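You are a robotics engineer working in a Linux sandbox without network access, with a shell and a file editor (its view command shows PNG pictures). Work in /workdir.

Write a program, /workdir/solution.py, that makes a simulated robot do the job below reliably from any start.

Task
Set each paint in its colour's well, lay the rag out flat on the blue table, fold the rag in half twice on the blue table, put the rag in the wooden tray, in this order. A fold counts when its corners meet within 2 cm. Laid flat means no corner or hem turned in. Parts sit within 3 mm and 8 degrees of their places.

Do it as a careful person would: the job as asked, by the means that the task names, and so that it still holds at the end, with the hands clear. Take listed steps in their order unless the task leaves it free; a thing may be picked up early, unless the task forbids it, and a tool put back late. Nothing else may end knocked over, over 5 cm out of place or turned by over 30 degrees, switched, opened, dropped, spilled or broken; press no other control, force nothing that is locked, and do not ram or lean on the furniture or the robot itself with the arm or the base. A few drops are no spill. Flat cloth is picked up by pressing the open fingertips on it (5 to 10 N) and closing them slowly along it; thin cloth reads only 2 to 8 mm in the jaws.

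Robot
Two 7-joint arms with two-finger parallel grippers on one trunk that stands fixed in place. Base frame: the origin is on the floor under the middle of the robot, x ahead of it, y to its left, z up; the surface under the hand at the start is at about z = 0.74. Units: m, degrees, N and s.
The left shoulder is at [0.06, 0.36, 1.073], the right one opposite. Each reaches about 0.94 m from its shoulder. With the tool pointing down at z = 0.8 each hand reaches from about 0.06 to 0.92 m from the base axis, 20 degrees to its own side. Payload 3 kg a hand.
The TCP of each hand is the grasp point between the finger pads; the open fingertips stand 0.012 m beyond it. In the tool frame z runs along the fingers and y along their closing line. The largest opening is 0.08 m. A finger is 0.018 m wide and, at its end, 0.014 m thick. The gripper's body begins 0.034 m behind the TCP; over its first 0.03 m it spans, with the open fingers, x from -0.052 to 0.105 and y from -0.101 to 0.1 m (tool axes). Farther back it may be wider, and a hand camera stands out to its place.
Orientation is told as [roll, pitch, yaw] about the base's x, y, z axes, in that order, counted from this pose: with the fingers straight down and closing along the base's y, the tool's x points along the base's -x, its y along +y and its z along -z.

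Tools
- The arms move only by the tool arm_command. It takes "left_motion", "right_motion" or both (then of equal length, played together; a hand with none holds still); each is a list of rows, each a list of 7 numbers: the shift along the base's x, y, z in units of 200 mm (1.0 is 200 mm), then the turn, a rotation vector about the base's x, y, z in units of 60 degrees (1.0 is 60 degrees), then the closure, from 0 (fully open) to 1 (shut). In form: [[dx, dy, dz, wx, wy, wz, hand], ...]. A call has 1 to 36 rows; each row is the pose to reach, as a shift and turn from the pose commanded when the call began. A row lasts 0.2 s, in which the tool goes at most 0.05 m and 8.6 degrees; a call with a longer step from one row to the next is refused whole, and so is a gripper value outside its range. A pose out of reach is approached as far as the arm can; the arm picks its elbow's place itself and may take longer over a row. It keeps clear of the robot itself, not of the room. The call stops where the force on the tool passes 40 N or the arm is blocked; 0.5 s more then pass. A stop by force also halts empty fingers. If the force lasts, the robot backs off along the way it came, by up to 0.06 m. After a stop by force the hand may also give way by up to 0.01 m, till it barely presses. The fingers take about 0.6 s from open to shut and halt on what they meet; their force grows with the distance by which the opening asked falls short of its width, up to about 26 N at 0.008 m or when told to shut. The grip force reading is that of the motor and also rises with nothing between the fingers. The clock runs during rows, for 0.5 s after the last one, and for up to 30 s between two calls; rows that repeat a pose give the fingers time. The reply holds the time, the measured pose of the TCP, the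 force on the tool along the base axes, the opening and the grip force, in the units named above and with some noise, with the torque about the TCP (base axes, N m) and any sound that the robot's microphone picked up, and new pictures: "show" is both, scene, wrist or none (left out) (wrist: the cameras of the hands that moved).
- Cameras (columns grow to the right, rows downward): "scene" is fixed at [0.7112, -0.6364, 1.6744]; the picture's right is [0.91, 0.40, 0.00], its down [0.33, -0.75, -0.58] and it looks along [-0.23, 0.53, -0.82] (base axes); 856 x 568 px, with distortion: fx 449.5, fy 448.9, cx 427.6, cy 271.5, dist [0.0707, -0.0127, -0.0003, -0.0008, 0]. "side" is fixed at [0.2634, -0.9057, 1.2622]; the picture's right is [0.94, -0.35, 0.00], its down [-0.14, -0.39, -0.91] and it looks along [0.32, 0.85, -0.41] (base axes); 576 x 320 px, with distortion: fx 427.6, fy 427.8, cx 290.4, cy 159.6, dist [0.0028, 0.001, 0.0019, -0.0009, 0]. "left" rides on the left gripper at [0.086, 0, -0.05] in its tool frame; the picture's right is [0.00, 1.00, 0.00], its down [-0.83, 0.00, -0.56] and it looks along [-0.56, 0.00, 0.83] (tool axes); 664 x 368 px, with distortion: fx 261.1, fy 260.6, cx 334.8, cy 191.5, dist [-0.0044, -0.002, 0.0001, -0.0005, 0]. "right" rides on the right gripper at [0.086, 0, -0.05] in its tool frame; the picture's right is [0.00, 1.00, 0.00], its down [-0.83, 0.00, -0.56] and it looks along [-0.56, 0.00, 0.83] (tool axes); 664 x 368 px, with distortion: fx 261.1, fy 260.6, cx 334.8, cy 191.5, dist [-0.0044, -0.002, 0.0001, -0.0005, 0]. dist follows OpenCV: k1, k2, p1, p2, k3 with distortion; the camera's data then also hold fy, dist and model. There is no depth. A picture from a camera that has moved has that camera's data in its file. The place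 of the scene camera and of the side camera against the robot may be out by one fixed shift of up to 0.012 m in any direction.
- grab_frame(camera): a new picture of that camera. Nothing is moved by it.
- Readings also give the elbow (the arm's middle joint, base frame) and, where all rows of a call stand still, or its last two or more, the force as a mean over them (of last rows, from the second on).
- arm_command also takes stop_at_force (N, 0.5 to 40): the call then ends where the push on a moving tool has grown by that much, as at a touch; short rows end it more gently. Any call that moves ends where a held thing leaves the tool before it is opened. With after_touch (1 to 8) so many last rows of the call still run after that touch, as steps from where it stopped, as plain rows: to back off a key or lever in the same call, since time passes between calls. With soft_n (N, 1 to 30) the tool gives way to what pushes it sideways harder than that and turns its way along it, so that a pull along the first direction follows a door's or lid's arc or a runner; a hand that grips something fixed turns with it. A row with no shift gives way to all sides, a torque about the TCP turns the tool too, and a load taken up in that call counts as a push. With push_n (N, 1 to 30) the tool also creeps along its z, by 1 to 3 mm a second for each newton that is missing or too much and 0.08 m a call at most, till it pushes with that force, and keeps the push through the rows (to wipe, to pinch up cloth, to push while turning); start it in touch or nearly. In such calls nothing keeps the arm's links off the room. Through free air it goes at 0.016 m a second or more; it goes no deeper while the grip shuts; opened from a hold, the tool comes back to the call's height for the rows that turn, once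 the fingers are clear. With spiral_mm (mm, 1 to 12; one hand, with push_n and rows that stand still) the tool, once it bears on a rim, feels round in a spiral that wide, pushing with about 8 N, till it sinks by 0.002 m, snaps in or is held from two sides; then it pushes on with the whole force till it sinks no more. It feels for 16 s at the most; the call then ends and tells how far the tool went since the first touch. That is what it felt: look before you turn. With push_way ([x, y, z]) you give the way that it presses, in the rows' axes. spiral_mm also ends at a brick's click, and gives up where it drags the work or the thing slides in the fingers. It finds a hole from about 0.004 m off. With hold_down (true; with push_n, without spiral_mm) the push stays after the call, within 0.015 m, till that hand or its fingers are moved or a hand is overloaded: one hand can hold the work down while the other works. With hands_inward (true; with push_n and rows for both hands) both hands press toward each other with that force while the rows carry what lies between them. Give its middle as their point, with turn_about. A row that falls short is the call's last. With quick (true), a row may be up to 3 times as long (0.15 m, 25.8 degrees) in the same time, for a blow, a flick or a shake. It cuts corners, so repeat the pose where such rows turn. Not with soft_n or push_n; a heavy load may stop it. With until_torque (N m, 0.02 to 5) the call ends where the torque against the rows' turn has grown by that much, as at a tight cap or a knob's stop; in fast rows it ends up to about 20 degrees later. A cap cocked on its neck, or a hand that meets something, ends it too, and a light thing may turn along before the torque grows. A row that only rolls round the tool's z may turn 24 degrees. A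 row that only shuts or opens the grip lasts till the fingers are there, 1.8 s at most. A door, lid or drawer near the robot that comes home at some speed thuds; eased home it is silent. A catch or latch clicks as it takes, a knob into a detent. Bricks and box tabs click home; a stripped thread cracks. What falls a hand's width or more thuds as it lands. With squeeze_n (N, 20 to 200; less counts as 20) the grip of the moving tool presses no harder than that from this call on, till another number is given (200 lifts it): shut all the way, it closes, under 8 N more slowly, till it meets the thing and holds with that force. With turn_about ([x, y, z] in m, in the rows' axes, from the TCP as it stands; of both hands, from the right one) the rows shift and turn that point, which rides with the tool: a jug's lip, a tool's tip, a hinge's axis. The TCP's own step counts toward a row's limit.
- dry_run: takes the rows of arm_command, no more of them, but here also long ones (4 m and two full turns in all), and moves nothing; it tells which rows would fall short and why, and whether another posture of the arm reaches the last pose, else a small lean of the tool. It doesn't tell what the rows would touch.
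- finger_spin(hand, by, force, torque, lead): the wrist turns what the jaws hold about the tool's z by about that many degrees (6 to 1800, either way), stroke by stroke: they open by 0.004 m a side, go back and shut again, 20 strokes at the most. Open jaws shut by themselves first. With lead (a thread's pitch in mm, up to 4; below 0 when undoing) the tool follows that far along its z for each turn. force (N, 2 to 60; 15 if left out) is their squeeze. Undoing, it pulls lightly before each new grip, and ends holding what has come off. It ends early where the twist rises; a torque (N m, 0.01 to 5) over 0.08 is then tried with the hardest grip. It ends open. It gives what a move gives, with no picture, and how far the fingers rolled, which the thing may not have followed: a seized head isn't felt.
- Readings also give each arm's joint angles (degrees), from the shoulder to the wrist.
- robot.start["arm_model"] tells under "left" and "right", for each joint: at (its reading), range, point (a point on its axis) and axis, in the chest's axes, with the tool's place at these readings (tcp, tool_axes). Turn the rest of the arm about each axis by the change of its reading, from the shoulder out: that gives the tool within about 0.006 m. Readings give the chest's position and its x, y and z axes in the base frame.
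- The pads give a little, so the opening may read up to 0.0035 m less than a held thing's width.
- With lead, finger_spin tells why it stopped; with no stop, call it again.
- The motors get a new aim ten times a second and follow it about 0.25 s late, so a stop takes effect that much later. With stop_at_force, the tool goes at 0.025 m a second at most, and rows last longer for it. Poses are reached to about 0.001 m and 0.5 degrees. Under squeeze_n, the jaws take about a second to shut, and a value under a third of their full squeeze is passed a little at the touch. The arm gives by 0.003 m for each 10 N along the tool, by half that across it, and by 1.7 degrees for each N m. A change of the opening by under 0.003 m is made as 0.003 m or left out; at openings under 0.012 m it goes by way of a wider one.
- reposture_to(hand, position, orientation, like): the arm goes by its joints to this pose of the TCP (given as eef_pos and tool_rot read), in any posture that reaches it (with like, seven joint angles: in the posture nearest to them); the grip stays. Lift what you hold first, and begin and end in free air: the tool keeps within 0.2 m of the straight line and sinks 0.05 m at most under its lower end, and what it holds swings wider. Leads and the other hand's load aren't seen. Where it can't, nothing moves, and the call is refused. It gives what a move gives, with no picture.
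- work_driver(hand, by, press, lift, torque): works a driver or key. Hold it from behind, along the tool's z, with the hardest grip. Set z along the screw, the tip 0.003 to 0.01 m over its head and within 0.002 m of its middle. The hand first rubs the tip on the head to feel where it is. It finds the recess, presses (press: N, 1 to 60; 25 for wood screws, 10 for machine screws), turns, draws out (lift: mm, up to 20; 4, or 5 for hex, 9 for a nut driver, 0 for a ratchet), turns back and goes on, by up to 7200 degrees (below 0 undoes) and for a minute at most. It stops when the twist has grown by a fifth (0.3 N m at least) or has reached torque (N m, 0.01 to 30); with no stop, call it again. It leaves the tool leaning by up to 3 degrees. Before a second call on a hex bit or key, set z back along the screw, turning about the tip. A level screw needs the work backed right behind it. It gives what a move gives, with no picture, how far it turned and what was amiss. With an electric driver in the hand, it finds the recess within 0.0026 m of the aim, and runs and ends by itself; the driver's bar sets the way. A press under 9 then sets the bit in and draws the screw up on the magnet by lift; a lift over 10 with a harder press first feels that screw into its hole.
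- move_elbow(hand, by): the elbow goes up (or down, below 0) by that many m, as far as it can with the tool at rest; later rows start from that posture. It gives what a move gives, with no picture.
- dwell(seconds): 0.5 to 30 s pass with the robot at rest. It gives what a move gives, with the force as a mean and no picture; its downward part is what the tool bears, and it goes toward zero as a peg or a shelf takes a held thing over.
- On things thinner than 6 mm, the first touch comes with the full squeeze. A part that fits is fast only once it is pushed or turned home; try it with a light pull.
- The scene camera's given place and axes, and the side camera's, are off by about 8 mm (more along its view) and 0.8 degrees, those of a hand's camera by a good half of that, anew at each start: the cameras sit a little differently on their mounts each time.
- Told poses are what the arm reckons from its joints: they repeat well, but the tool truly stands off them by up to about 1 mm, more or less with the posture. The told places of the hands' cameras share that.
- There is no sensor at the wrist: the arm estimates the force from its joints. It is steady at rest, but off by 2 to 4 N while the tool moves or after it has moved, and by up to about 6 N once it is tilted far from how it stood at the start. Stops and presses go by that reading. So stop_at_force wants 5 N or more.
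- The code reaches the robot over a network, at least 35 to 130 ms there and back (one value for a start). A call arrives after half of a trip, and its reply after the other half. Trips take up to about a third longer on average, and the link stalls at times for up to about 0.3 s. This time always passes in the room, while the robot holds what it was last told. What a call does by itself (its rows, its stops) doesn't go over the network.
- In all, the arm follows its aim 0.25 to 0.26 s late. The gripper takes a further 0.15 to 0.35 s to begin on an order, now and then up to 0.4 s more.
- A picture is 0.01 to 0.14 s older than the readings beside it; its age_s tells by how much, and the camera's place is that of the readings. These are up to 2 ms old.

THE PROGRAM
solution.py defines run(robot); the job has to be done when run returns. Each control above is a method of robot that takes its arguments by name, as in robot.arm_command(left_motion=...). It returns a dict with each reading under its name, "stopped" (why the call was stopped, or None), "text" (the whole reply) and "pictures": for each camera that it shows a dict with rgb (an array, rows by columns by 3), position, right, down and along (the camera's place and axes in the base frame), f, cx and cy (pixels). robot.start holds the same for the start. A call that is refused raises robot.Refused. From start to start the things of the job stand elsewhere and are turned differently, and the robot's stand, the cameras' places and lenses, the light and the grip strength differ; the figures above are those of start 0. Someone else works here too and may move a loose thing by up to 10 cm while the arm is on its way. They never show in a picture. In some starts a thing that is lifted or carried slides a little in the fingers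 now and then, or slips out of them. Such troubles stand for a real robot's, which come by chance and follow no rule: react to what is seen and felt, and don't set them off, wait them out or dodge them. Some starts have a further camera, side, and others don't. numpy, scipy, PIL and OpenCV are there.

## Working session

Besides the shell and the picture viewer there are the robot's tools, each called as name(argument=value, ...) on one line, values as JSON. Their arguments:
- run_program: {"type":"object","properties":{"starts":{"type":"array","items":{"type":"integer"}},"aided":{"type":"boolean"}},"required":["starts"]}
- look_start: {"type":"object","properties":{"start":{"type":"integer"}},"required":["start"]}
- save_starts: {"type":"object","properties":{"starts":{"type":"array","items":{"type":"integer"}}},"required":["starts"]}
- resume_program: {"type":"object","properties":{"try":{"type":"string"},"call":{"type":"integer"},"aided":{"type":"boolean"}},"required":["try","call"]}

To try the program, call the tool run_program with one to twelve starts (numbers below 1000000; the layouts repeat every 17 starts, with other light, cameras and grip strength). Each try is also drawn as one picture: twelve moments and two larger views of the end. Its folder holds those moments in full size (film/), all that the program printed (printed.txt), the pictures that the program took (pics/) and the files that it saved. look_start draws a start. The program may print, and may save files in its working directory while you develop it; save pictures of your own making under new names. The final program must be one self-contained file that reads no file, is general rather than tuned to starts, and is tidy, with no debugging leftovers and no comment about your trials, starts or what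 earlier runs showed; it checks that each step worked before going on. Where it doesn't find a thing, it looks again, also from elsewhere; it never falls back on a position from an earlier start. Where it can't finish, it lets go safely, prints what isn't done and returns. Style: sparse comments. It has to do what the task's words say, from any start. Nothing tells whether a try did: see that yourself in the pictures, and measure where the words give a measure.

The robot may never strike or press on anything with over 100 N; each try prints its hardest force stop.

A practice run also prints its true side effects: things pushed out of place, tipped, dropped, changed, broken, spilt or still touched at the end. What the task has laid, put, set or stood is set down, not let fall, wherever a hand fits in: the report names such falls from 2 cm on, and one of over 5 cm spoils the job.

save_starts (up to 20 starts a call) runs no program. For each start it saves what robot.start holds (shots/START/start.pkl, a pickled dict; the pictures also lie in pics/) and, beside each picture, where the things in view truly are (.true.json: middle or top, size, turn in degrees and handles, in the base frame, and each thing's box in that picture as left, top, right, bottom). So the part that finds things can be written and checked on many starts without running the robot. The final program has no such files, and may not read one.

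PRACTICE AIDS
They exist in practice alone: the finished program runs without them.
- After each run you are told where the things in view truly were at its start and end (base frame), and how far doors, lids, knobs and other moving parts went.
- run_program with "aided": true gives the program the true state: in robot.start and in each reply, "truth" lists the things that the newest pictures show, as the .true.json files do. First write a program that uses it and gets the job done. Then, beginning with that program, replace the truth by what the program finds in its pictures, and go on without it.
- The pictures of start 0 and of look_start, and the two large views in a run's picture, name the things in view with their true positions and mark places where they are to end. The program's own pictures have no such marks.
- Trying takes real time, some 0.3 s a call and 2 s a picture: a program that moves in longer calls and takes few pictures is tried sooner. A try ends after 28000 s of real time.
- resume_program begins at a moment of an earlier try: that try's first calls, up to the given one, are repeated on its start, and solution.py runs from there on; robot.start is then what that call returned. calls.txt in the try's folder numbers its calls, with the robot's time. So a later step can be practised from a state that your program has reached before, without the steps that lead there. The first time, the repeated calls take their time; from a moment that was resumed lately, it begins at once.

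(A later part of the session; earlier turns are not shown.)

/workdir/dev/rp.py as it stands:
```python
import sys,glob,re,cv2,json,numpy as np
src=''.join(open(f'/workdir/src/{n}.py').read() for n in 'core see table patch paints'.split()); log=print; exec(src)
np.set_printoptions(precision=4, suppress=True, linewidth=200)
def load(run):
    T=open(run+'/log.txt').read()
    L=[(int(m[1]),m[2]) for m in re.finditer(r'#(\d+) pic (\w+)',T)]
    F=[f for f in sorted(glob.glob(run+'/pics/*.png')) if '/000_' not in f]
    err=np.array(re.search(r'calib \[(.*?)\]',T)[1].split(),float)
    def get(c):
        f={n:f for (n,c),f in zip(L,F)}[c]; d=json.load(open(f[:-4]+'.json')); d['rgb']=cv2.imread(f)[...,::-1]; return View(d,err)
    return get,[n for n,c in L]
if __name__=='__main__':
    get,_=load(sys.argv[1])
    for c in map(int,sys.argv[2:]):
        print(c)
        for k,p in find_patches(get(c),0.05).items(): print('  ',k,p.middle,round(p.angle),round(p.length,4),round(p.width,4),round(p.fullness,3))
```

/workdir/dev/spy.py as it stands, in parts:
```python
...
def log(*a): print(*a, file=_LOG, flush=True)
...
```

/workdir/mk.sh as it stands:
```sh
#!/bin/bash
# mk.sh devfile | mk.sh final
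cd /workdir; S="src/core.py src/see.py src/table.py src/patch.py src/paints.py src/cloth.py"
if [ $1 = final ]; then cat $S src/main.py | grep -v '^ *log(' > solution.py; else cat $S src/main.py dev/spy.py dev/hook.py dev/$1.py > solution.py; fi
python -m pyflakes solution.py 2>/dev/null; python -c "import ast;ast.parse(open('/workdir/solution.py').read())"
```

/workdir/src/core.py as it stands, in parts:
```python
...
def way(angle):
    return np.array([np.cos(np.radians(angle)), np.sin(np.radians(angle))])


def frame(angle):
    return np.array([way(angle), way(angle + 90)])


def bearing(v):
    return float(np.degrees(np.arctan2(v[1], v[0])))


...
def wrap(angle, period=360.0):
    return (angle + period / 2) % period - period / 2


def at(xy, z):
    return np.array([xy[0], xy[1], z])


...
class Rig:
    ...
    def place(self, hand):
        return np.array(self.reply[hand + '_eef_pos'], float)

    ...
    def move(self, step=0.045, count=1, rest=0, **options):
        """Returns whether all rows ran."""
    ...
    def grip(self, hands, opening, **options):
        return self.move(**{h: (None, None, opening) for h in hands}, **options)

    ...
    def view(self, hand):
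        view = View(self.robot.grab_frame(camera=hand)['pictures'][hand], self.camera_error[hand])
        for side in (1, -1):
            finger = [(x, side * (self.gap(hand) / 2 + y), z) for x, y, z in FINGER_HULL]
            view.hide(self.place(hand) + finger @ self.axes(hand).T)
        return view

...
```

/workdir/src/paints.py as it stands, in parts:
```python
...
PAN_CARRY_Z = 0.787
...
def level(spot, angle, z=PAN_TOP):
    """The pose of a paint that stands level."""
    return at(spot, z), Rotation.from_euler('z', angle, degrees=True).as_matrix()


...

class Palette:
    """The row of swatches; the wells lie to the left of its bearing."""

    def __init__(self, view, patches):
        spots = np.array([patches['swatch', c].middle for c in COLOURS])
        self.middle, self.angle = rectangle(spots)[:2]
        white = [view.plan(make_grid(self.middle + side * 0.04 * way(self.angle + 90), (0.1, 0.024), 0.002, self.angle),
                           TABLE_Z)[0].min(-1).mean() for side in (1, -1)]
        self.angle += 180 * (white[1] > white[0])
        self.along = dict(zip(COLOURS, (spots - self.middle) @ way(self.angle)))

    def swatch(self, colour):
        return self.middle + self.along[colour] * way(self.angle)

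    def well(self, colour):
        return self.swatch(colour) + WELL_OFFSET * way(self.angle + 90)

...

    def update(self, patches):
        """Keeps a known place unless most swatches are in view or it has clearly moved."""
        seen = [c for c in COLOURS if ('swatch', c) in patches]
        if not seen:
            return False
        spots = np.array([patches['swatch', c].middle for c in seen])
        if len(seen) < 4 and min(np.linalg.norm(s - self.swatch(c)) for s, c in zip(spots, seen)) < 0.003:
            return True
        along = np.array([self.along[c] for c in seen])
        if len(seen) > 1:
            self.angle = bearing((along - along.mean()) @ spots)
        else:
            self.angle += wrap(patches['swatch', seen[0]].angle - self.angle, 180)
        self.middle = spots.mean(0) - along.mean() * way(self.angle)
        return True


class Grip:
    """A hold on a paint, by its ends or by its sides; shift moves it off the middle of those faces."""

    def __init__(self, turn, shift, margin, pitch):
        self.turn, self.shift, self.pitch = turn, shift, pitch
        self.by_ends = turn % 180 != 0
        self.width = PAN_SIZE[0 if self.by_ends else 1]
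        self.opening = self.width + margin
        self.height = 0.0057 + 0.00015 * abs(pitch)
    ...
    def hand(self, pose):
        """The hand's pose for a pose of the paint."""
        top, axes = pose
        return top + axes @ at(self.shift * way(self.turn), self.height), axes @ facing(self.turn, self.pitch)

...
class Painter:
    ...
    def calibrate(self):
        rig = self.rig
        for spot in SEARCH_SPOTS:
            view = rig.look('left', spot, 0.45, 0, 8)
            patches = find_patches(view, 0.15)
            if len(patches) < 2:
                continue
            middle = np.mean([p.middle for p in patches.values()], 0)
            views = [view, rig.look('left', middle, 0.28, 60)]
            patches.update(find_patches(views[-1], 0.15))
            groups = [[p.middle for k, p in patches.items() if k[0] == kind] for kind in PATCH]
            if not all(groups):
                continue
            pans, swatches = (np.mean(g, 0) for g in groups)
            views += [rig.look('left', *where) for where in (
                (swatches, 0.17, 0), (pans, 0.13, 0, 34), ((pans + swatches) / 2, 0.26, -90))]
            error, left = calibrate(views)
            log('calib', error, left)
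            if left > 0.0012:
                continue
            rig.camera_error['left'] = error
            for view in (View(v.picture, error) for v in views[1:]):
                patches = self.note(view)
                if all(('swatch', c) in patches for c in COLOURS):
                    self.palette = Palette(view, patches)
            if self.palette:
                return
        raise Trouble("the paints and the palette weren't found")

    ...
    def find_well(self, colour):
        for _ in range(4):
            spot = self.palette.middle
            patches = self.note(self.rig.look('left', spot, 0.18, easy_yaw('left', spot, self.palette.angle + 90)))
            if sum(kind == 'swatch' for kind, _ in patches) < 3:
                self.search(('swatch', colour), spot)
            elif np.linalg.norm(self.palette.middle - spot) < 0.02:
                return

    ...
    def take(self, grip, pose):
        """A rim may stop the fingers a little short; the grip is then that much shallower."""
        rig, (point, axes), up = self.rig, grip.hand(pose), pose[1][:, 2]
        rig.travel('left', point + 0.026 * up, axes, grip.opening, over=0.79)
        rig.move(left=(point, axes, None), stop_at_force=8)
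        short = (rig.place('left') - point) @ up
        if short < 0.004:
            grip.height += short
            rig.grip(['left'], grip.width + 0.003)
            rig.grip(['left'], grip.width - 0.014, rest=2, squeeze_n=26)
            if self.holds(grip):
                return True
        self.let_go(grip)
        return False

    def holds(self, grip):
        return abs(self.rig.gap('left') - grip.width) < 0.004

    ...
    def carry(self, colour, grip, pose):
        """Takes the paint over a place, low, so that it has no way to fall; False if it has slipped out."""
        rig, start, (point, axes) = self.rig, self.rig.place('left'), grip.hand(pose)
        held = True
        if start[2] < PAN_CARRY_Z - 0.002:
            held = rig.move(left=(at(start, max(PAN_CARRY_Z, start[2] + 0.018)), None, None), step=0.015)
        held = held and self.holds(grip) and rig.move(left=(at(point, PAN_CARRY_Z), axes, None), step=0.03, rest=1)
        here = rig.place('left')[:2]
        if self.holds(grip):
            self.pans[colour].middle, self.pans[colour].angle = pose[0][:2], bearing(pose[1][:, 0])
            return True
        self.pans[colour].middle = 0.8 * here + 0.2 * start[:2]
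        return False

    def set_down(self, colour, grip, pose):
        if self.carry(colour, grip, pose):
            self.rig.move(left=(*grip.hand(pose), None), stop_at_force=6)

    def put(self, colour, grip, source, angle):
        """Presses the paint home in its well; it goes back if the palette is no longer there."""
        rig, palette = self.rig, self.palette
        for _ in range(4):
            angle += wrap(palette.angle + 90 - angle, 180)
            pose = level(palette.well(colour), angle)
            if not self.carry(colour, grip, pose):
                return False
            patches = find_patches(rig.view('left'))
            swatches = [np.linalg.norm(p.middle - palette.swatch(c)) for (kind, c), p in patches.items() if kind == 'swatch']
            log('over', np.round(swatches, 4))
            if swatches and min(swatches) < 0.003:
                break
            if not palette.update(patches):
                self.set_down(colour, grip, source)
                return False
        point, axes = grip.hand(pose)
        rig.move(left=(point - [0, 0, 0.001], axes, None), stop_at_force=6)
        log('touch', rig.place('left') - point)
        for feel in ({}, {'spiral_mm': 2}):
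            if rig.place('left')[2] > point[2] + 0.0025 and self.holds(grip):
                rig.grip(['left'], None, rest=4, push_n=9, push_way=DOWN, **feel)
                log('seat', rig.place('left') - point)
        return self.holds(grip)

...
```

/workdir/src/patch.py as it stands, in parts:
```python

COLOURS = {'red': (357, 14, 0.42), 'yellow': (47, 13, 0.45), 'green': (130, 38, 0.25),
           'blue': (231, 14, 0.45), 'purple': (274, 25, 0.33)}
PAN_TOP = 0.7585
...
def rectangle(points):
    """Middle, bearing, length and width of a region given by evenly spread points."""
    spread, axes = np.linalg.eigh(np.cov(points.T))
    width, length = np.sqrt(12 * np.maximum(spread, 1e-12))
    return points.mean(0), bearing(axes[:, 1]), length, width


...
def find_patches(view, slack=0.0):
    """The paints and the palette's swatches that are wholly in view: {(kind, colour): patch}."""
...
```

View /workdir/dev/a.png

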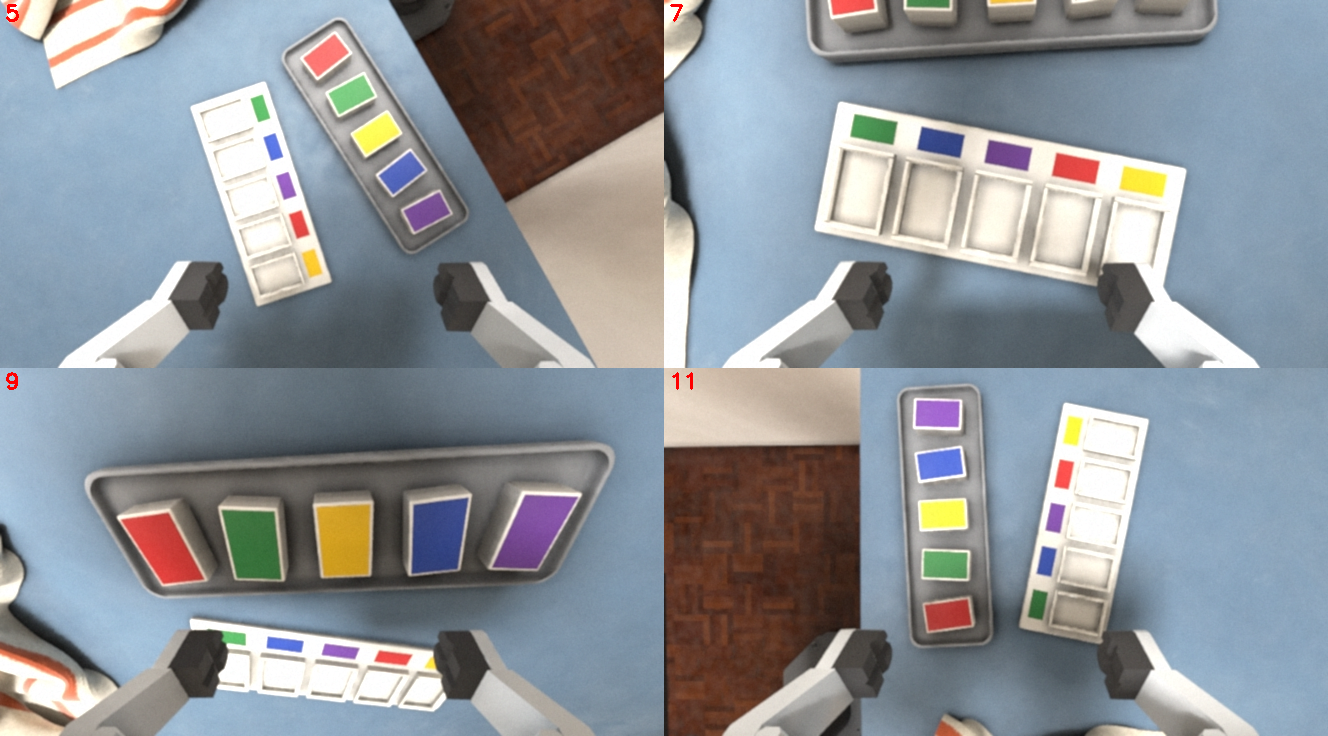

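```bash
cd /workdir && python - <<'E'
import re
p='src/patch.py'; s=open(p).read()
s=s.replace("'yellow': (47, 13, 0.45)","'yellow': (53, 19, 0.45)")
open(p,'w').write(s)
p='src/paints.py'; s=open(p).read()
s=s.replace('''class Palette:
''','''def swatch_spots(patches):
    return {c: patches['swatch', c].middle for c in COLOURS if ('swatch', c) in patches}


def whole_row(patches):
    """Whether all swatches are in view, evenly spaced along a line."""
    spots = np.array(list(swatch_spots(patches).values()))
    if len(spots) < len(COLOURS):
        return False
    along, across = frame(rectangle(spots)[1]) @ spots.T
    return max(np.ptp(np.diff(np.sort(along))), np.ptp(across)) < 0.003


class Palette:
''')
a=s.index("    def update(self, patches):"); b=s.index("class Grip:")
s=s[:a]+'''    def confirmed(self, patches):
        return any(np.linalg.norm(spot - self.swatch(c)) < 0.003 for c, spot in swatch_spots(patches).items())

    def update(self, patches, lone=False):
        """Keeps a known place unless most swatches are in view or it has clearly moved; False if too few agree."""
        spots = swatch_spots(patches)
        if len(spots) < 4 and self.confirmed(patches):
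            return True
        seen = list({c for a, b in itertools.combinations(spots, 2) for c in (a, b)
                     if abs(np.linalg.norm(spots[a] - spots[b]) - abs(self.along[a] - self.along[b])) < 0.002})
        if seen:
            along = np.array([self.along[c] for c in seen])
            self.angle = bearing((along - along.mean()) @ [spots[c] for c in seen])
        elif lone and len(spots) == 1:
            seen = list(spots)
            self.angle += wrap(patches['swatch', seen[0]].angle - self.angle, 180)
        else:
            return False
        self.middle = np.mean([spots[c] - self.along[c] * way(self.angle) for c in seen], 0)
        return True


'''+s[b:]
s=s.replace("""        spots = np.array([patches['swatch', c].middle for c in COLOURS])
        self.middle, self.angle = rectangle""","""        spots = np.array(list(swatch_spots(patches).values()))
        self.middle, self.angle = rectangle""")
s=s.replace("""                if all(('swatch', c) in patches for c in COLOURS):
""","""                if whole_row(patches):
""")
s=s.replace("""            if sum(kind == 'swatch' for kind, _ in patches) < 3:""","""            if len(swatch_spots(patches)) < 3:""")
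s=s.replace('''        """A rim may stop the fingers a little short; the grip is then that much shallower."""
''','''        """The fingertips stay above the grey tray's rim; where something stops them short, the grip is shallower."""
        grip.height += max(PAN_TOP - 0.001 - pose[0][2], 0)
''')
a=s.index("        held = True\n"); b=s.index("    def set_down(")
s=s[:a]+'''        if start[2] < PAN_CARRY_Z - 0.002:
            rig.move(left=(at(start, max(PAN_CARRY_Z, start[2] + 0.018)), None, None), step=0.015)
        if self.holds(grip):
            rig.move(left=(at(point, PAN_CARRY_Z), axes, None), step=0.03, rest=1)
        if not self.holds(grip):
            self.pans[colour].middle = (0.8 * rig.place('left') + 0.2 * start)[:2]
            return False
        self.pans[colour].middle, self.pans[colour].angle = pose[0][:2], bearing(pose[1][:, 0])
        return True

'''+s[b:]
a=s.index("        for _ in range(4):\n            angle += wrap(palette.angle + 90"); b=s.index("        point, axes = grip.hand(pose)\n        rig.move(left=(point - [0, 0, 0.001]")
s=s[:a]+'''        for tries_left in (3, 2, 1, 0):
            angle += wrap(palette.angle + 90 - angle, 180)
            pose = level(palette.well(colour), angle)
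            if not self.carry(colour, grip, pose):
                return False
            patches = find_patches(rig.view('left'))
            log('over', np.round([np.linalg.norm(s - palette.swatch(c)) for c, s in swatch_spots(patches).items()], 4))
            if palette.confirmed(patches):
                break
            if not (tries_left and palette.update(patches, lone=True)):
                self.set_down(colour, grip, source)
                return False
'''+s[b:]
open(p,'w').write(s)
E
sed -n '/def carry/,/def set_paint/p' src/paints.py; ./mk.sh s3; python dev/rp.py runs/074_start250 11; grep -n "def search" -A10 src/paints.py
```

```text
    def carry(self, colour, grip, pose):
        """Takes the paint over a place, low, so that it has no way to fall; False if it has slipped out."""
        rig, start, (point, axes) = self.rig, self.rig.place('left'), grip.hand(pose)
        if start[2] < PAN_CARRY_Z - 0.002:
            rig.move(left=(at(start, max(PAN_CARRY_Z, start[2] + 0.018)), None, None), step=0.015)
        if self.holds(grip):
            rig.move(left=(at(point, PAN_CARRY_Z), axes, None), step=0.03, rest=1)
        if not self.holds(grip):
            self.pans[colour].middle = (0.8 * rig.place('left') + 0.2 * start)[:2]
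            return False
        self.pans[colour].middle, self.pans[colour].angle = pose[0][:2], bearing(pose[1][:, 0])
        return True

    def set_down(self, colour, grip, pose):
        if self.carry(colour, grip, pose):
            self.rig.move(left=(*grip.hand(pose), None), stop_at_force=6)

    def put(self, colour, grip, source, angle):
        """Presses the paint home in its well; it goes back if the palette is no longer there."""
        rig, palette = self.rig, self.palette
        for tries_left in (3, 2, 1, 0):
            angle += wrap(palette.angle + 90 - angle, 180)
            pose = level(palette.well(colour), angle)
            if not self.carry(colour, grip, pose):
                return False
            patches = find_patches(rig.view('left'))
            log('over', np.round([np.linalg.norm(s - palette.swatch(c)) for c, s in swatch_spots(patches).items()], 4))
            if palette.confirmed(patches):
                break
            if not (tries_left and palette.update(patches, lone=True)):
                self.set_down(colour, grip, source)
                return False
        point, axes = grip.hand(pose)
        rig.move(left=(point - [0, 0, 0.001], axes, None), stop_at_force=6)
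        log('touch', rig.place('left') - point)
        for feel in ({}, {'spiral_mm': 2}):
            if rig.place('left')[2] > point[2] + 0.0025 and self.holds(grip):
                rig.grip(['left'], None, rest=4, push_n=9, push_way=DOWN, **feel)
                log('seat', rig.place('left') - point)
        return self.holds(grip)

    def set_paint(self, colour):
11
   ('swatch', 'red') [0.6469 0.5931] 78 0.0264 0.0138 1.012
   ('pan', 'red') [0.5378 0.4596] -172 0.0407 0.0248 1.0
   ('swatch', 'yellow') [0.6553 0.6351] 79 0.0265 0.0137 1.007
   ('pan', 'yellow') [0.5331 0.552 ] -177 0.0394 0.0237 1.004
   ('pan', 'green') [0.5352 0.5058] 177 0.0396 0.0235 1.005
   ('swatch', 'green') [0.6219 0.4669] 79 0.0263 0.0138 1.013
   ('pan', 'blue') [0.5304 0.598 ] -172 0.039 0.0232 1.006
   ('swatch', 'blue') [0.6303 0.5091] 79 0.026 0.0131 1.009
   ('pan', 'purple') [0.5281 0.6439] 179 0.0389 0.0234 1.006
   ('swatch', 'purple') [0.6386 0.5511] 79 0.0262 0.0134 1.01
170:    def search(self, key, spot):
171-        """Looks for a patch, first round where it was last seen."""
172-        views = [(spot, 0.28, 0, 10), (self.palette.middle, 0.28, -90), (spot, 0.3, -70)]
173-        for where in views + [(s, 0.4, 0) for s in SEARCH_SPOTS]:
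174-            view = self.rig.look('left', *where)
175-            if key in self.note(view) or (key[0] == 'pan' and self.sight(view, key[1], spot)):
176-                return
177-        raise Trouble(f"the {key[1]} {key[0]} wasn't found")
178-
179-    def sight(self, view, colour, spot):
180-        """A paint near a spot; it may lean or lie on something."""
```

run_program(starts=[250,256,260,262,263,264,265,266,267,268,269,270], aided=true)

```text
start 250: the program ran to its end; ended at 336 s after 243 calls; force stops 0; side effects: none; picture: runs/075_start250/film.png
truly, at the start (base frame, m): enamel palette middle [0.667, 0.545, 0.745], turned -101.0 degrees; paint pan middle [0.533, 0.552, 0.751], turned -87.0 degrees; paint pan middle [0.538, 0.459, 0.751], turned -82.0 degrees; paint pan middle [0.528, 0.645, 0.751], turned -92.0 degrees; paint pan middle [0.53, 0.598, 0.751], turned -82.0 degrees; paint pan middle [0.535, 0.505, 0.751], turned -92.0 degrees; rag middle [0.667, 0.244, 0.75], its own corners [[0.525, 0.344, 0.741], [0.529, 0.17, 0.744], [0.814, 0.123, 0.741], [0.804, 0.336, 0.741]], 59% lying open; blue table top [0.795, 0.24, 0.74], turned 90.0 degrees; cloth tray top [0.75, -0.062, 0.745], turned -97.0 degrees; wooden tray middle [0.75, -0.062, 0.755], turned -97.0 degrees; grey paint tray middle [0.533, 0.552, 0.745], turned -87.0 degrees
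truly, at the end (base frame, m): enamel palette middle [0.667, 0.545, 0.745], turned -101.0 degrees; paint pan middle [0.694, 0.628, 0.752], turned -102.0 degrees; paint pan middle [0.686, 0.586, 0.752], turned -102.0 degrees; paint pan middle [0.677, 0.544, 0.752], turned -102.0 degrees; paint pan middle [0.669, 0.502, 0.752], turned -102.0 degrees; paint pan middle [0.66, 0.459, 0.752], turned -101.0 degrees; rag middle [0.667, 0.244, 0.75], its own corners [[0.525, 0.344, 0.741], [0.529, 0.17, 0.744], [0.814, 0.123, 0.741], [0.804, 0.336, 0.741]], 59% lying open; blue table top [0.795, 0.24, 0.74], turned 90.0 degrees; cloth tray top [0.75, -0.062, 0.745], turned -97.0 degrees; grey paint tray middle [0.533, 0.552, 0.745], turned -87.0 degrees
Not done: lay the rag flat, fold the rag twice, put the rag in the wooden tray

start 256: the program ran to its end; ended at 267 s after 185 calls; force stops 0; side effects: none; picture: runs/075_start256/film.png
truly, at the start (base frame, m): enamel palette middle [0.578, 0.441, 0.745], turned -78.0 degrees; paint pan middle [0.404, 0.49, 0.751], turned -69.0 degrees; paint pan middle [0.437, 0.404, 0.751], turned -64.0 degrees; paint pan middle [0.371, 0.577, 0.751], turned -74.0 degrees; paint pan middle [0.387, 0.534, 0.751], turned -64.0 degrees; paint pan middle [0.421, 0.447, 0.751], turned -74.0 degrees; rag middle [0.517, 0.194, 0.751], its own corners [[0.376, 0.294, 0.741], [0.38, 0.12, 0.744], [0.659, 0.072, 0.741], [0.654, 0.285, 0.741]], 57% lying open; blue table top [0.645, 0.19, 0.74], turned 90.0 degrees; cloth tray top [0.501, -0.035, 0.745], turned -96.0 degrees; wooden tray middle [0.501, -0.035, 0.755], turned -96.0 degrees; grey paint tray middle [0.404, 0.49, 0.745], turned -69.0 degrees
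truly, at the end (base frame, m): enamel palette middle [0.578, 0.441, 0.745], turned -78.0 degrees; paint pan middle [0.57, 0.527, 0.752], turned -78.0 degrees; paint pan middle [0.578, 0.485, 0.752], turned -78.0 degrees; paint pan middle [0.587, 0.444, 0.752], turned -78.0 degrees; paint pan middle [0.596, 0.402, 0.752], turned -77.0 degrees; paint pan middle [0.606, 0.359, 0.752], turned -78.0 degrees; rag middle [0.517, 0.194, 0.751], its own corners [[0.376, 0.294, 0.741], [0.38, 0.12, 0.744], [0.659, 0.072, 0.741], [0.654, 0.285, 0.741]], 57% lying open; blue table top [0.645, 0.19, 0.74], turned 90.0 degrees; cloth tray top [0.501, -0.035, 0.745], turned -96.0 degrees; grey paint tray middle [0.404, 0.49, 0.745], turned -69.0 degrees
Not done: lay the rag flat, fold the rag twice, put the rag in the wooden tray

start 260: the program ran to its end; ended at 396 s after 283 calls; force stops 0; side effects: none; picture: runs/075_start260/film.png
truly, at the start (base frame, m): enamel palette middle [0.686, 0.438, 0.745], turned 100.0 degrees; paint pan middle [0.531, 0.524, 0.751], turned -98.0 degrees; paint pan middle [0.519, 0.432, 0.751], turned -93.0 degrees; paint pan middle [0.544, 0.616, 0.751], turned -103.0 degrees; paint pan middle [0.537, 0.57, 0.751], turned -93.0 degrees; paint pan middle [0.525, 0.478, 0.751], turned -103.0 degrees; rag middle [0.667, 0.194, 0.75], its own corners [[0.526, 0.294, 0.741], [0.529, 0.12, 0.744], [0.814, 0.073, 0.741], [0.804, 0.285, 0.741]], 59% lying open; blue table top [0.795, 0.19, 0.74], turned 90.0 degrees; cloth tray top [0.665, -0.063, 0.745], turned -94.0 degrees; wooden tray middle [0.665, -0.063, 0.755], turned -94.0 degrees; grey paint tray middle [0.531, 0.524, 0.745], turned -98.0 degrees
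truly, at the end (base frame, m): enamel palette middle [0.686, 0.438, 0.745], turned 100.0 degrees; paint pan middle [0.692, 0.352, 0.752], turned -80.0 degrees; paint pan middle [0.684, 0.395, 0.752], turned -79.0 degrees; paint pan middle [0.677, 0.437, 0.752], turned -79.0 degrees; paint pan middle [0.668, 0.478, 0.752], turned -80.0 degrees; paint pan middle [0.661, 0.521, 0.752], turned -79.0 degrees; rag middle [0.667, 0.194, 0.75], its own corners [[0.526, 0.294, 0.741], [0.529, 0.12, 0.744], [0.814, 0.073, 0.741], [0.804, 0.285, 0.741]], 59% lying open; blue table top [0.795, 0.19, 0.74], turned 90.0 degrees; cloth tray top [0.665, -0.063, 0.745], turned -94.0 degrees; grey paint tray middle [0.537, 0.526, 0.745], turned -97.0 degrees
Not done: lay the rag flat, fold the rag twice, put the rag in the wooden tray

start 262: the program ran to its end; ended at 278 s after 192 calls; force stops 0; side effects: none; picture: runs/075_start262/film.png
truly, at the start (base frame, m): enamel palette middle [0.63, 0.363, 0.745], turned -29.0 degrees; paint pan middle [0.429, 0.368, 0.751], turned -81.0 degrees; paint pan middle [0.444, 0.276, 0.751], turned -76.0 degrees; paint pan middle [0.414, 0.459, 0.751], turned -86.0 degrees; paint pan middle [0.422, 0.413, 0.751], turned -76.0 degrees; paint pan middle [0.437, 0.322, 0.751], turned -86.0 degrees; rag middle [0.567, 0.094, 0.751], its own corners [[0.426, 0.194, 0.741], [0.43, 0.019, 0.744], [0.714, -0.027, 0.741], [0.704, 0.186, 0.741]], 58% lying open; blue table top [0.695, 0.09, 0.74], turned 90.0 degrees; cloth tray top [0.587, -0.158, 0.745], turned -114.0 degrees; wooden tray middle [0.587, -0.158, 0.755], turned -114.0 degrees; grey paint tray middle [0.429, 0.368, 0.745], turned -81.0 degrees
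truly, at the end (base frame, m): enamel palette middle [0.63, 0.363, 0.745], turned -29.0 degrees; paint pan middle [0.56, 0.414, 0.752], turned -29.0 degrees; paint pan middle [0.597, 0.393, 0.752], turned -30.0 degrees; paint pan middle [0.636, 0.372, 0.752], turned -29.0 degrees; paint pan middle [0.672, 0.351, 0.752], turned -29.0 degrees; paint pan middle [0.709, 0.33, 0.752], turned -30.0 degrees; rag middle [0.567, 0.094, 0.751], its own corners [[0.426, 0.194, 0.741], [0.43, 0.019, 0.744], [0.714, -0.027, 0.741], [0.704, 0.186, 0.741]], 58% lying open; blue table top [0.695, 0.09, 0.74], turned 90.0 degrees; cloth tray top [0.587, -0.158, 0.745], turned -114.0 degrees; grey paint tray middle [0.435, 0.374, 0.745], turned -80.0 degrees; wooden tray middle [0.587, -0.158, 0.755], turned -114.0 degrees
Not done: lay the rag flat, fold the rag twice, put the rag in the wooden tray

start 263: the program ran to its end; ended at 699 s after 521 calls; force stops 0; side effects: none; picture: runs/075_start263/film.png
truly, at the start (base frame, m): enamel palette middle [0.585, 0.395, 0.745], turned -96.0 degrees; paint pan middle [0.461, 0.417, 0.751], turned -96.0 degrees; paint pan middle [0.45, 0.324, 0.751], turned -91.0 degrees; paint pan middle [0.471, 0.509, 0.751], turned -101.0 degrees; paint pan middle [0.466, 0.463, 0.751], turned -91.0 degrees; paint pan middle [0.456, 0.37, 0.751], turned -101.0 degrees; rag middle [0.567, 0.145, 0.752], its own corners [[0.426, 0.244, 0.741], [0.43, 0.07, 0.744], [0.705, 0.035, 0.769], [0.703, 0.236, 0.741]], 55% lying open; blue table top [0.695, 0.14, 0.74], turned 90.0 degrees; cloth tray top [0.582, -0.078, 0.745], turned -81.0 degrees; wooden tray middle [0.582, -0.078, 0.755], turned -81.0 degrees; grey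 paint tray middle [0.461, 0.417, 0.745], turned -96.0 degrees
truly, at the end (base frame, m): enamel palette middle [0.605, 0.391, 0.745], turned -104.0 degrees; paint pan middle [0.634, 0.472, 0.752], turned -104.0 degrees; paint pan middle [0.624, 0.43, 0.752], turned -104.0 degrees; paint pan middle [0.615, 0.388, 0.752], turned -104.0 degrees; paint pan middle [0.584, 0.625, 0.747], turned -90.0 degrees; paint pan middle [0.593, 0.305, 0.752], turned -104.0 degrees; rag middle [0.567, 0.145, 0.752], its own corners [[0.426, 0.244, 0.741], [0.43, 0.07, 0.744], [0.705, 0.035, 0.769], [0.703, 0.236, 0.741]], 55% lying open; blue table top [0.695, 0.14, 0.74], turned 90.0 degrees; cloth tray top [0.582, -0.078, 0.745], turned -81.0 degrees; grey paint tray middle [0.469, 0.416, 0.745], turned -97.0 degrees; wooden tray middle [0.582, -0.078, 0.755], turned -81.0 degrees
Stopped: not in their wells: blue
Not done: set the paints in their wells, lay the rag flat, fold the rag twice, put the rag in the wooden tray

start 264: the program ran to its end; ended at 271 s after 181 calls; force stops 0; side effects: none; picture: runs/075_start264/film.png
truly, at the start (base frame, m): enamel palette middle [0.653, 0.397, 0.745], turned -96.0 degrees; paint pan middle [0.495, 0.486, 0.751], turned -103.0 degrees; paint pan middle [0.473, 0.396, 0.751], turned -98.0 degrees; paint pan middle [0.516, 0.577, 0.751], turned -108.0 degrees; paint pan middle [0.505, 0.531, 0.751], turned -98.0 degrees; paint pan middle [0.484, 0.441, 0.751], turned -108.0 degrees; rag middle [0.617, 0.144, 0.75], its own corners [[0.476, 0.244, 0.741], [0.479, 0.07, 0.744], [0.764, 0.023, 0.741], [0.754, 0.235, 0.741]], 59% lying open; blue table top [0.745, 0.14, 0.74], turned 90.0 degrees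; cloth tray top [0.62, -0.118, 0.745], turned -122.0 degrees; wooden tray middle [0.62, -0.118, 0.755], turned -122.0 degrees; grey paint tray middle [0.495, 0.486, 0.745], turned -103.0 degrees
truly, at the end (base frame, m): enamel palette middle [0.654, 0.396, 0.745], turned -96.0 degrees; paint pan middle [0.674, 0.481, 0.752], turned -97.0 degrees; paint pan middle [0.669, 0.438, 0.752], turned -96.0 degrees; paint pan middle [0.664, 0.395, 0.752], turned -96.0 degrees; paint pan middle [0.659, 0.353, 0.752], turned -96.0 degrees; paint pan middle [0.654, 0.31, 0.752], turned -96.0 degrees; rag middle [0.617, 0.144, 0.75], its own corners [[0.476, 0.244, 0.741], [0.479, 0.07, 0.744], [0.764, 0.023, 0.741], [0.754, 0.235, 0.741]], 59% lying open; blue table top [0.745, 0.14, 0.74], turned 90.0 degrees; cloth tray top [0.62, -0.118, 0.745], turned -122.0 degrees; grey paint tray middle [0.495, 0.486, 0.745], turned -103.0 degrees; wooden tray middle [0.62, -0.118, 0.755], turned -122.0 degrees
Not done: lay the rag flat, fold the rag twice, put the rag in the wooden tray

start 265: the program ran to its end; ended at 293 s after 192 calls; force stops 0; side effects: none; picture: runs/075_start265/film.png
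truly, at the start (base frame, m): enamel palette middle [0.577, 0.557, 0.745], turned 84.0 degrees; paint pan middle [0.419, 0.531, 0.751], turned -83.0 degrees; paint pan middle [0.43, 0.439, 0.751], turned -78.0 degrees; paint pan middle [0.408, 0.624, 0.751], turned -88.0 degrees; paint pan middle [0.414, 0.578, 0.751], turned -78.0 degrees; paint pan middle [0.425, 0.485, 0.751], turned -88.0 degrees; rag middle [0.567, 0.244, 0.75], its own corners [[0.425, 0.344, 0.741], [0.429, 0.17, 0.744], [0.714, 0.123, 0.741], [0.704, 0.336, 0.741]], 59% lying open; blue table top [0.695, 0.24, 0.74], turned 90.0 degrees; cloth tray top [0.636, -0.047, 0.745], turned -86.0 degrees; wooden tray middle [0.636, -0.047, 0.755], turned -86.0 degrees; grey paint tray middle [0.419, 0.531, 0.745], turned -83.0 degrees
truly, at the end (base frame, m): enamel palette middle [0.577, 0.556, 0.745], turned 85.0 degrees; paint pan middle [0.559, 0.471, 0.752], turned -95.0 degrees; paint pan middle [0.563, 0.514, 0.752], turned -95.0 degrees; paint pan middle [0.566, 0.557, 0.752], turned -96.0 degrees; paint pan middle [0.571, 0.599, 0.752], turned -95.0 degrees; paint pan middle [0.575, 0.642, 0.752], turned -95.0 degrees; rag middle [0.567, 0.244, 0.75], its own corners [[0.425, 0.344, 0.741], [0.429, 0.17, 0.744], [0.714, 0.123, 0.741], [0.704, 0.336, 0.741]], 59% lying open; blue table top [0.695, 0.24, 0.74], turned 90.0 degrees; cloth tray top [0.636, -0.047, 0.745], turned -86.0 degrees; grey paint tray middle [0.42, 0.532, 0.745], turned -83.0 degrees
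Not done: lay the rag flat, fold the rag twice, put the rag in the wooden tray

start 266: the program ran to its end; ended at 265 s after 185 calls; force stops 0; side effects: none; picture: runs/075_start266/film.png
truly, at the start (base frame, m): enamel palette middle [0.632, 0.472, 0.745], turned -14.0 degrees; paint pan middle [0.429, 0.47, 0.751], turned -98.0 degrees; paint pan middle [0.417, 0.378, 0.751], turned -93.0 degrees; paint pan middle [0.442, 0.562, 0.751], turned -103.0 degrees; paint pan middle [0.436, 0.516, 0.751], turned -93.0 degrees; paint pan middle [0.423, 0.424, 0.751], turned -103.0 degrees; rag middle [0.567, 0.144, 0.75], its own corners [[0.426, 0.244, 0.741], [0.429, 0.07, 0.744], [0.714, 0.023, 0.741], [0.704, 0.235, 0.741]], 59% lying open; blue table top [0.695, 0.14, 0.74], turned 90.0 degrees; cloth tray top [0.485, -0.171, 0.745], turned -91.0 degrees; wooden tray middle [0.485, -0.171, 0.755], turned -91.0 degrees; grey paint tray middle [0.429, 0.47, 0.745], turned -98.0 degrees
truly, at the end (base frame, m): enamel palette middle [0.632, 0.472, 0.745], turned -13.0 degrees; paint pan middle [0.551, 0.501, 0.752], turned -13.0 degrees; paint pan middle [0.592, 0.492, 0.752], turned -13.0 degrees; paint pan middle [0.634, 0.482, 0.752], turned -13.0 degrees; paint pan middle [0.676, 0.472, 0.752], turned -13.0 degrees; paint pan middle [0.719, 0.462, 0.752], turned -14.0 degrees; rag middle [0.567, 0.144, 0.75], its own corners [[0.426, 0.244, 0.741], [0.429, 0.07, 0.744], [0.714, 0.023, 0.741], [0.704, 0.235, 0.741]], 59% lying open; blue table top [0.695, 0.14, 0.74], turned 90.0 degrees; cloth tray top [0.485, -0.171, 0.745], turned -91.0 degrees; grey paint tray middle [0.429, 0.47, 0.745], turned -98.0 degrees; wooden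 tray middle [0.485, -0.171, 0.755], turned -91.0 degrees
Not done: lay the rag flat, fold the rag twice, put the rag in the wooden tray

start 267: the program ran to its end; ended at 291 s after 208 calls; force stops 0; side effects: none; picture: runs/075_start267/film.png
truly, at the start (base frame, m): enamel palette middle [0.667, 0.545, 0.745], turned -101.0 degrees; paint pan middle [0.533, 0.552, 0.751], turned -87.0 degrees; paint pan middle [0.538, 0.459, 0.751], turned -82.0 degrees; paint pan middle [0.528, 0.644, 0.751], turned -92.0 degrees; paint pan middle [0.531, 0.598, 0.751], turned -82.0 degrees; paint pan middle [0.535, 0.505, 0.751], turned -92.0 degrees; rag middle [0.667, 0.244, 0.75], its own corners [[0.526, 0.344, 0.741], [0.529, 0.17, 0.744], [0.814, 0.123, 0.741], [0.804, 0.335, 0.741]], 59% lying open; blue table top [0.795, 0.24, 0.74], turned 90.0 degrees; cloth tray top [0.75, -0.062, 0.745], turned -97.0 degrees; wooden tray middle [0.75, -0.062, 0.755], turned -97.0 degrees; grey paint tray middle [0.533, 0.552, 0.745], turned -87.0 degrees
truly, at the end (base frame, m): enamel palette middle [0.667, 0.545, 0.745], turned -101.0 degrees; paint pan middle [0.693, 0.627, 0.752], turned -101.0 degrees; paint pan middle [0.685, 0.585, 0.752], turned -102.0 degrees; paint pan middle [0.676, 0.543, 0.752], turned -101.0 degrees; paint pan middle [0.668, 0.501, 0.752], turned -101.0 degrees; paint pan middle [0.66, 0.459, 0.752], turned -101.0 degrees; rag middle [0.667, 0.244, 0.75], its own corners [[0.526, 0.344, 0.741], [0.529, 0.17, 0.744], [0.814, 0.123, 0.741], [0.804, 0.335, 0.741]], 59% lying open; blue table top [0.795, 0.24, 0.74], turned 90.0 degrees; cloth tray top [0.75, -0.062, 0.745], turned -97.0 degrees; grey paint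 tray middle [0.538, 0.551, 0.745], turned -87.0 degrees
Not done: lay the rag flat, fold the rag twice, put the rag in the wooden tray

start 268: the program ran to its end; ended at 371 s after 269 calls; force stops 0; side effects: none; picture: runs/075_start268/film.png
truly, at the start (base frame, m): enamel palette middle [0.621, 0.31, 0.745], turned 88.0 degrees; paint pan middle [0.469, 0.42, 0.751], turned -76.0 degrees; paint pan middle [0.491, 0.33, 0.751], turned -71.0 degrees; paint pan middle [0.448, 0.511, 0.751], turned -81.0 degrees; paint pan middle [0.458, 0.466, 0.751], turned -71.0 degrees; paint pan middle [0.48, 0.375, 0.751], turned -81.0 degrees; rag middle [0.567, 0.094, 0.75], its own corners [[0.426, 0.194, 0.741], [0.429, 0.02, 0.744], [0.714, -0.027, 0.741], [0.704, 0.185, 0.741]], 59% lying open; blue table top [0.695, 0.09, 0.74], turned 90.0 degrees; cloth tray top [0.642, -0.185, 0.745], turned -96.0 degrees; wooden tray middle [0.642, -0.185, 0.755], turned -96.0 degrees; grey paint tray middle [0.469, 0.42, 0.745], turned -76.0 degrees
truly, at the end (base frame, m): enamel palette middle [0.621, 0.31, 0.745], turned 88.0 degrees; paint pan middle [0.608, 0.224, 0.752], turned -92.0 degrees; paint pan middle [0.61, 0.267, 0.752], turned -91.0 degrees; paint pan middle [0.611, 0.31, 0.752], turned -92.0 degrees; paint pan middle [0.613, 0.353, 0.752], turned -92.0 degrees; paint pan middle [0.614, 0.397, 0.752], turned -92.0 degrees; rag middle [0.567, 0.094, 0.75], its own corners [[0.426, 0.194, 0.741], [0.429, 0.02, 0.744], [0.714, -0.027, 0.741], [0.704, 0.185, 0.741]], 59% lying open; blue table top [0.695, 0.09, 0.74], turned 90.0 degrees; cloth tray top [0.642, -0.185, 0.745], turned -96.0 degrees; grey paint tray middle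 [0.469, 0.42, 0.745], turned -76.0 degrees; wooden tray middle [0.642, -0.185, 0.755], turned -96.0 degrees
Not done: lay the rag flat, fold the rag twice, put the rag in the wooden tray

start 269: the program ran to its end; ended at 262 s after 188 calls; force stops 0; side effects: none; picture: runs/075_start269/film.png
truly, at the start (base frame, m): enamel palette middle [0.63, 0.506, 0.745], turned 105.0 degrees; paint pan middle [0.443, 0.534, 0.751], turned -98.0 degrees; paint pan middle [0.429, 0.442, 0.751], turned -93.0 degrees; paint pan middle [0.456, 0.626, 0.751], turned -103.0 degrees; paint pan middle [0.449, 0.58, 0.751], turned -93.0 degrees; paint pan middle [0.436, 0.488, 0.751], turned -103.0 degrees; rag middle [0.567, 0.245, 0.752], its own corners [[0.426, 0.344, 0.741], [0.43, 0.169, 0.744], [0.705, 0.124, 0.741], [0.703, 0.336, 0.741]], 57% lying open; blue table top [0.695, 0.24, 0.74], turned 90.0 degrees; cloth tray top [0.544, 0.02, 0.745], turned -88.0 degrees; grey paint tray middle [0.443, 0.534, 0.745], turned -98.0 degrees; wooden tray middle [0.544, 0.02, 0.755], turned -88.0 degrees
truly, at the end (base frame, m): enamel palette middle [0.629, 0.507, 0.745], turned 105.0 degrees; paint pan middle [0.642, 0.421, 0.752], turned -75.0 degrees; paint pan middle [0.63, 0.463, 0.752], turned -76.0 degrees; paint pan middle [0.62, 0.505, 0.752], turned -75.0 degrees; paint pan middle [0.609, 0.546, 0.752], turned -75.0 degrees; paint pan middle [0.598, 0.587, 0.752], turned -75.0 degrees; rag middle [0.567, 0.245, 0.752], its own corners [[0.426, 0.344, 0.741], [0.43, 0.169, 0.744], [0.705, 0.124, 0.741], [0.703, 0.336, 0.741]], 57% lying open; blue table top [0.695, 0.24, 0.74], turned 90.0 degrees; cloth tray top [0.544, 0.02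, 0.745], turned -88.0 degrees; grey paint tray middle [0.443, 0.534, 0.745], turned -98.0 degrees
Not done: lay the rag flat, fold the rag twice, put the rag in the wooden tray

start 270: the program ran to its end; ended at 257 s after 192 calls; force stops 0; side effects: none; picture: runs/075_start270/film.png
truly, at the start (base frame, m): enamel palette middle [0.669, 0.414, 0.745], turned 155.0 degrees; paint pan middle [0.461, 0.435, 0.751], turned -89.0 degrees; paint pan middle [0.462, 0.342, 0.751], turned -84.0 degrees; paint pan middle [0.459, 0.527, 0.751], turned -94.0 degrees; paint pan middle [0.46, 0.481, 0.751], turned -84.0 degrees; paint pan middle [0.461, 0.388, 0.751], turned -94.0 degrees; rag middle [0.617, 0.145, 0.752], its own corners [[0.476, 0.244, 0.741], [0.479, 0.07, 0.744], [0.754, 0.023, 0.741], [0.753, 0.237, 0.741]], 57% lying open; blue table top [0.745, 0.14, 0.74], turned 90.0 degrees; cloth tray top [0.635, -0.104, 0.745], turned -63.0 degrees; wooden tray middle [0.635, -0.104, 0.755], turned -63.0 degrees; grey paint tray middle [0.461, 0.435, 0.745], turned -89.0 degrees
truly, at the end (base frame, m): enamel palette middle [0.67, 0.414, 0.745], turned 155.0 degrees; paint pan middle [0.743, 0.368, 0.752], turned -25.0 degrees; paint pan middle [0.704, 0.387, 0.752], turned -25.0 degrees; paint pan middle [0.666, 0.405, 0.752], turned -25.0 degrees; paint pan middle [0.627, 0.423, 0.752], turned -25.0 degrees; paint pan middle [0.588, 0.442, 0.752], turned -25.0 degrees; rag middle [0.617, 0.145, 0.752], its own corners [[0.476, 0.244, 0.741], [0.479, 0.07, 0.744], [0.754, 0.023, 0.741], [0.753, 0.237, 0.741]], 57% lying open; blue table top [0.745, 0.14, 0.74], turned 90.0 degrees; cloth tray top [0.635, -0.104,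 0.745], turned -63.0 degrees; grey paint tray middle [0.466, 0.439, 0.745], turned -89.0 degrees; wooden tray middle [0.635, -0.104, 0.755], turned -63.0 degrees
Not done: lay the rag flat, fold the rag twice, put the rag in the wooden tray
```

```bash
cd /workdir; for d in runs/075_*; do echo $d $(grep -c '^grip' $d/log.txt) grips $(grep -c '^DROP' $d/log.txt) drops $(grep -c 'left the tool' $d/log.txt) slips $(grep -c '^check' $d/log.txt) checks $(grep -E '^(TROUBLE|N time)' $d/log.txt); done
```

```text
runs/075_start250 14 grips 5 drops 1 slips 5 checks N time 335.8 243 514
runs/075_start256 11 grips 5 drops 1 slips 5 checks N time 267.2 185 412
runs/075_start260 18 grips 5 drops 0 slips 9 checks N time 396.2 283 615
runs/075_start262 10 grips 5 drops 0 slips 5 checks N time 278.0 192 442
runs/075_start263 31 grips 5 drops 3 slips 22 checks TROUBLE not in their wells: blue N time 698.7 521 975
runs/075_start264 10 grips 5 drops 1 slips 5 checks N time 271.1 181 421
runs/075_start265 11 grips 5 drops 0 slips 5 checks N time 293.3 192 462
runs/075_start266 11 grips 5 drops 0 slips 5 checks N time 264.8 185 421
runs/075_start267 13 grips 5 drops 1 slips 10 checks N time 290.8 208 457
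runs/075_start268 16 grips 5 drops 0 slips 9 checks N time 371.3 269 558
runs/075_start269 10 grips 5 drops 0 slips 5 checks N time 262.4 188 424
runs/075_start270 11 grips 5 drops 0 slips 5 checks N time 257.0 192 411
```

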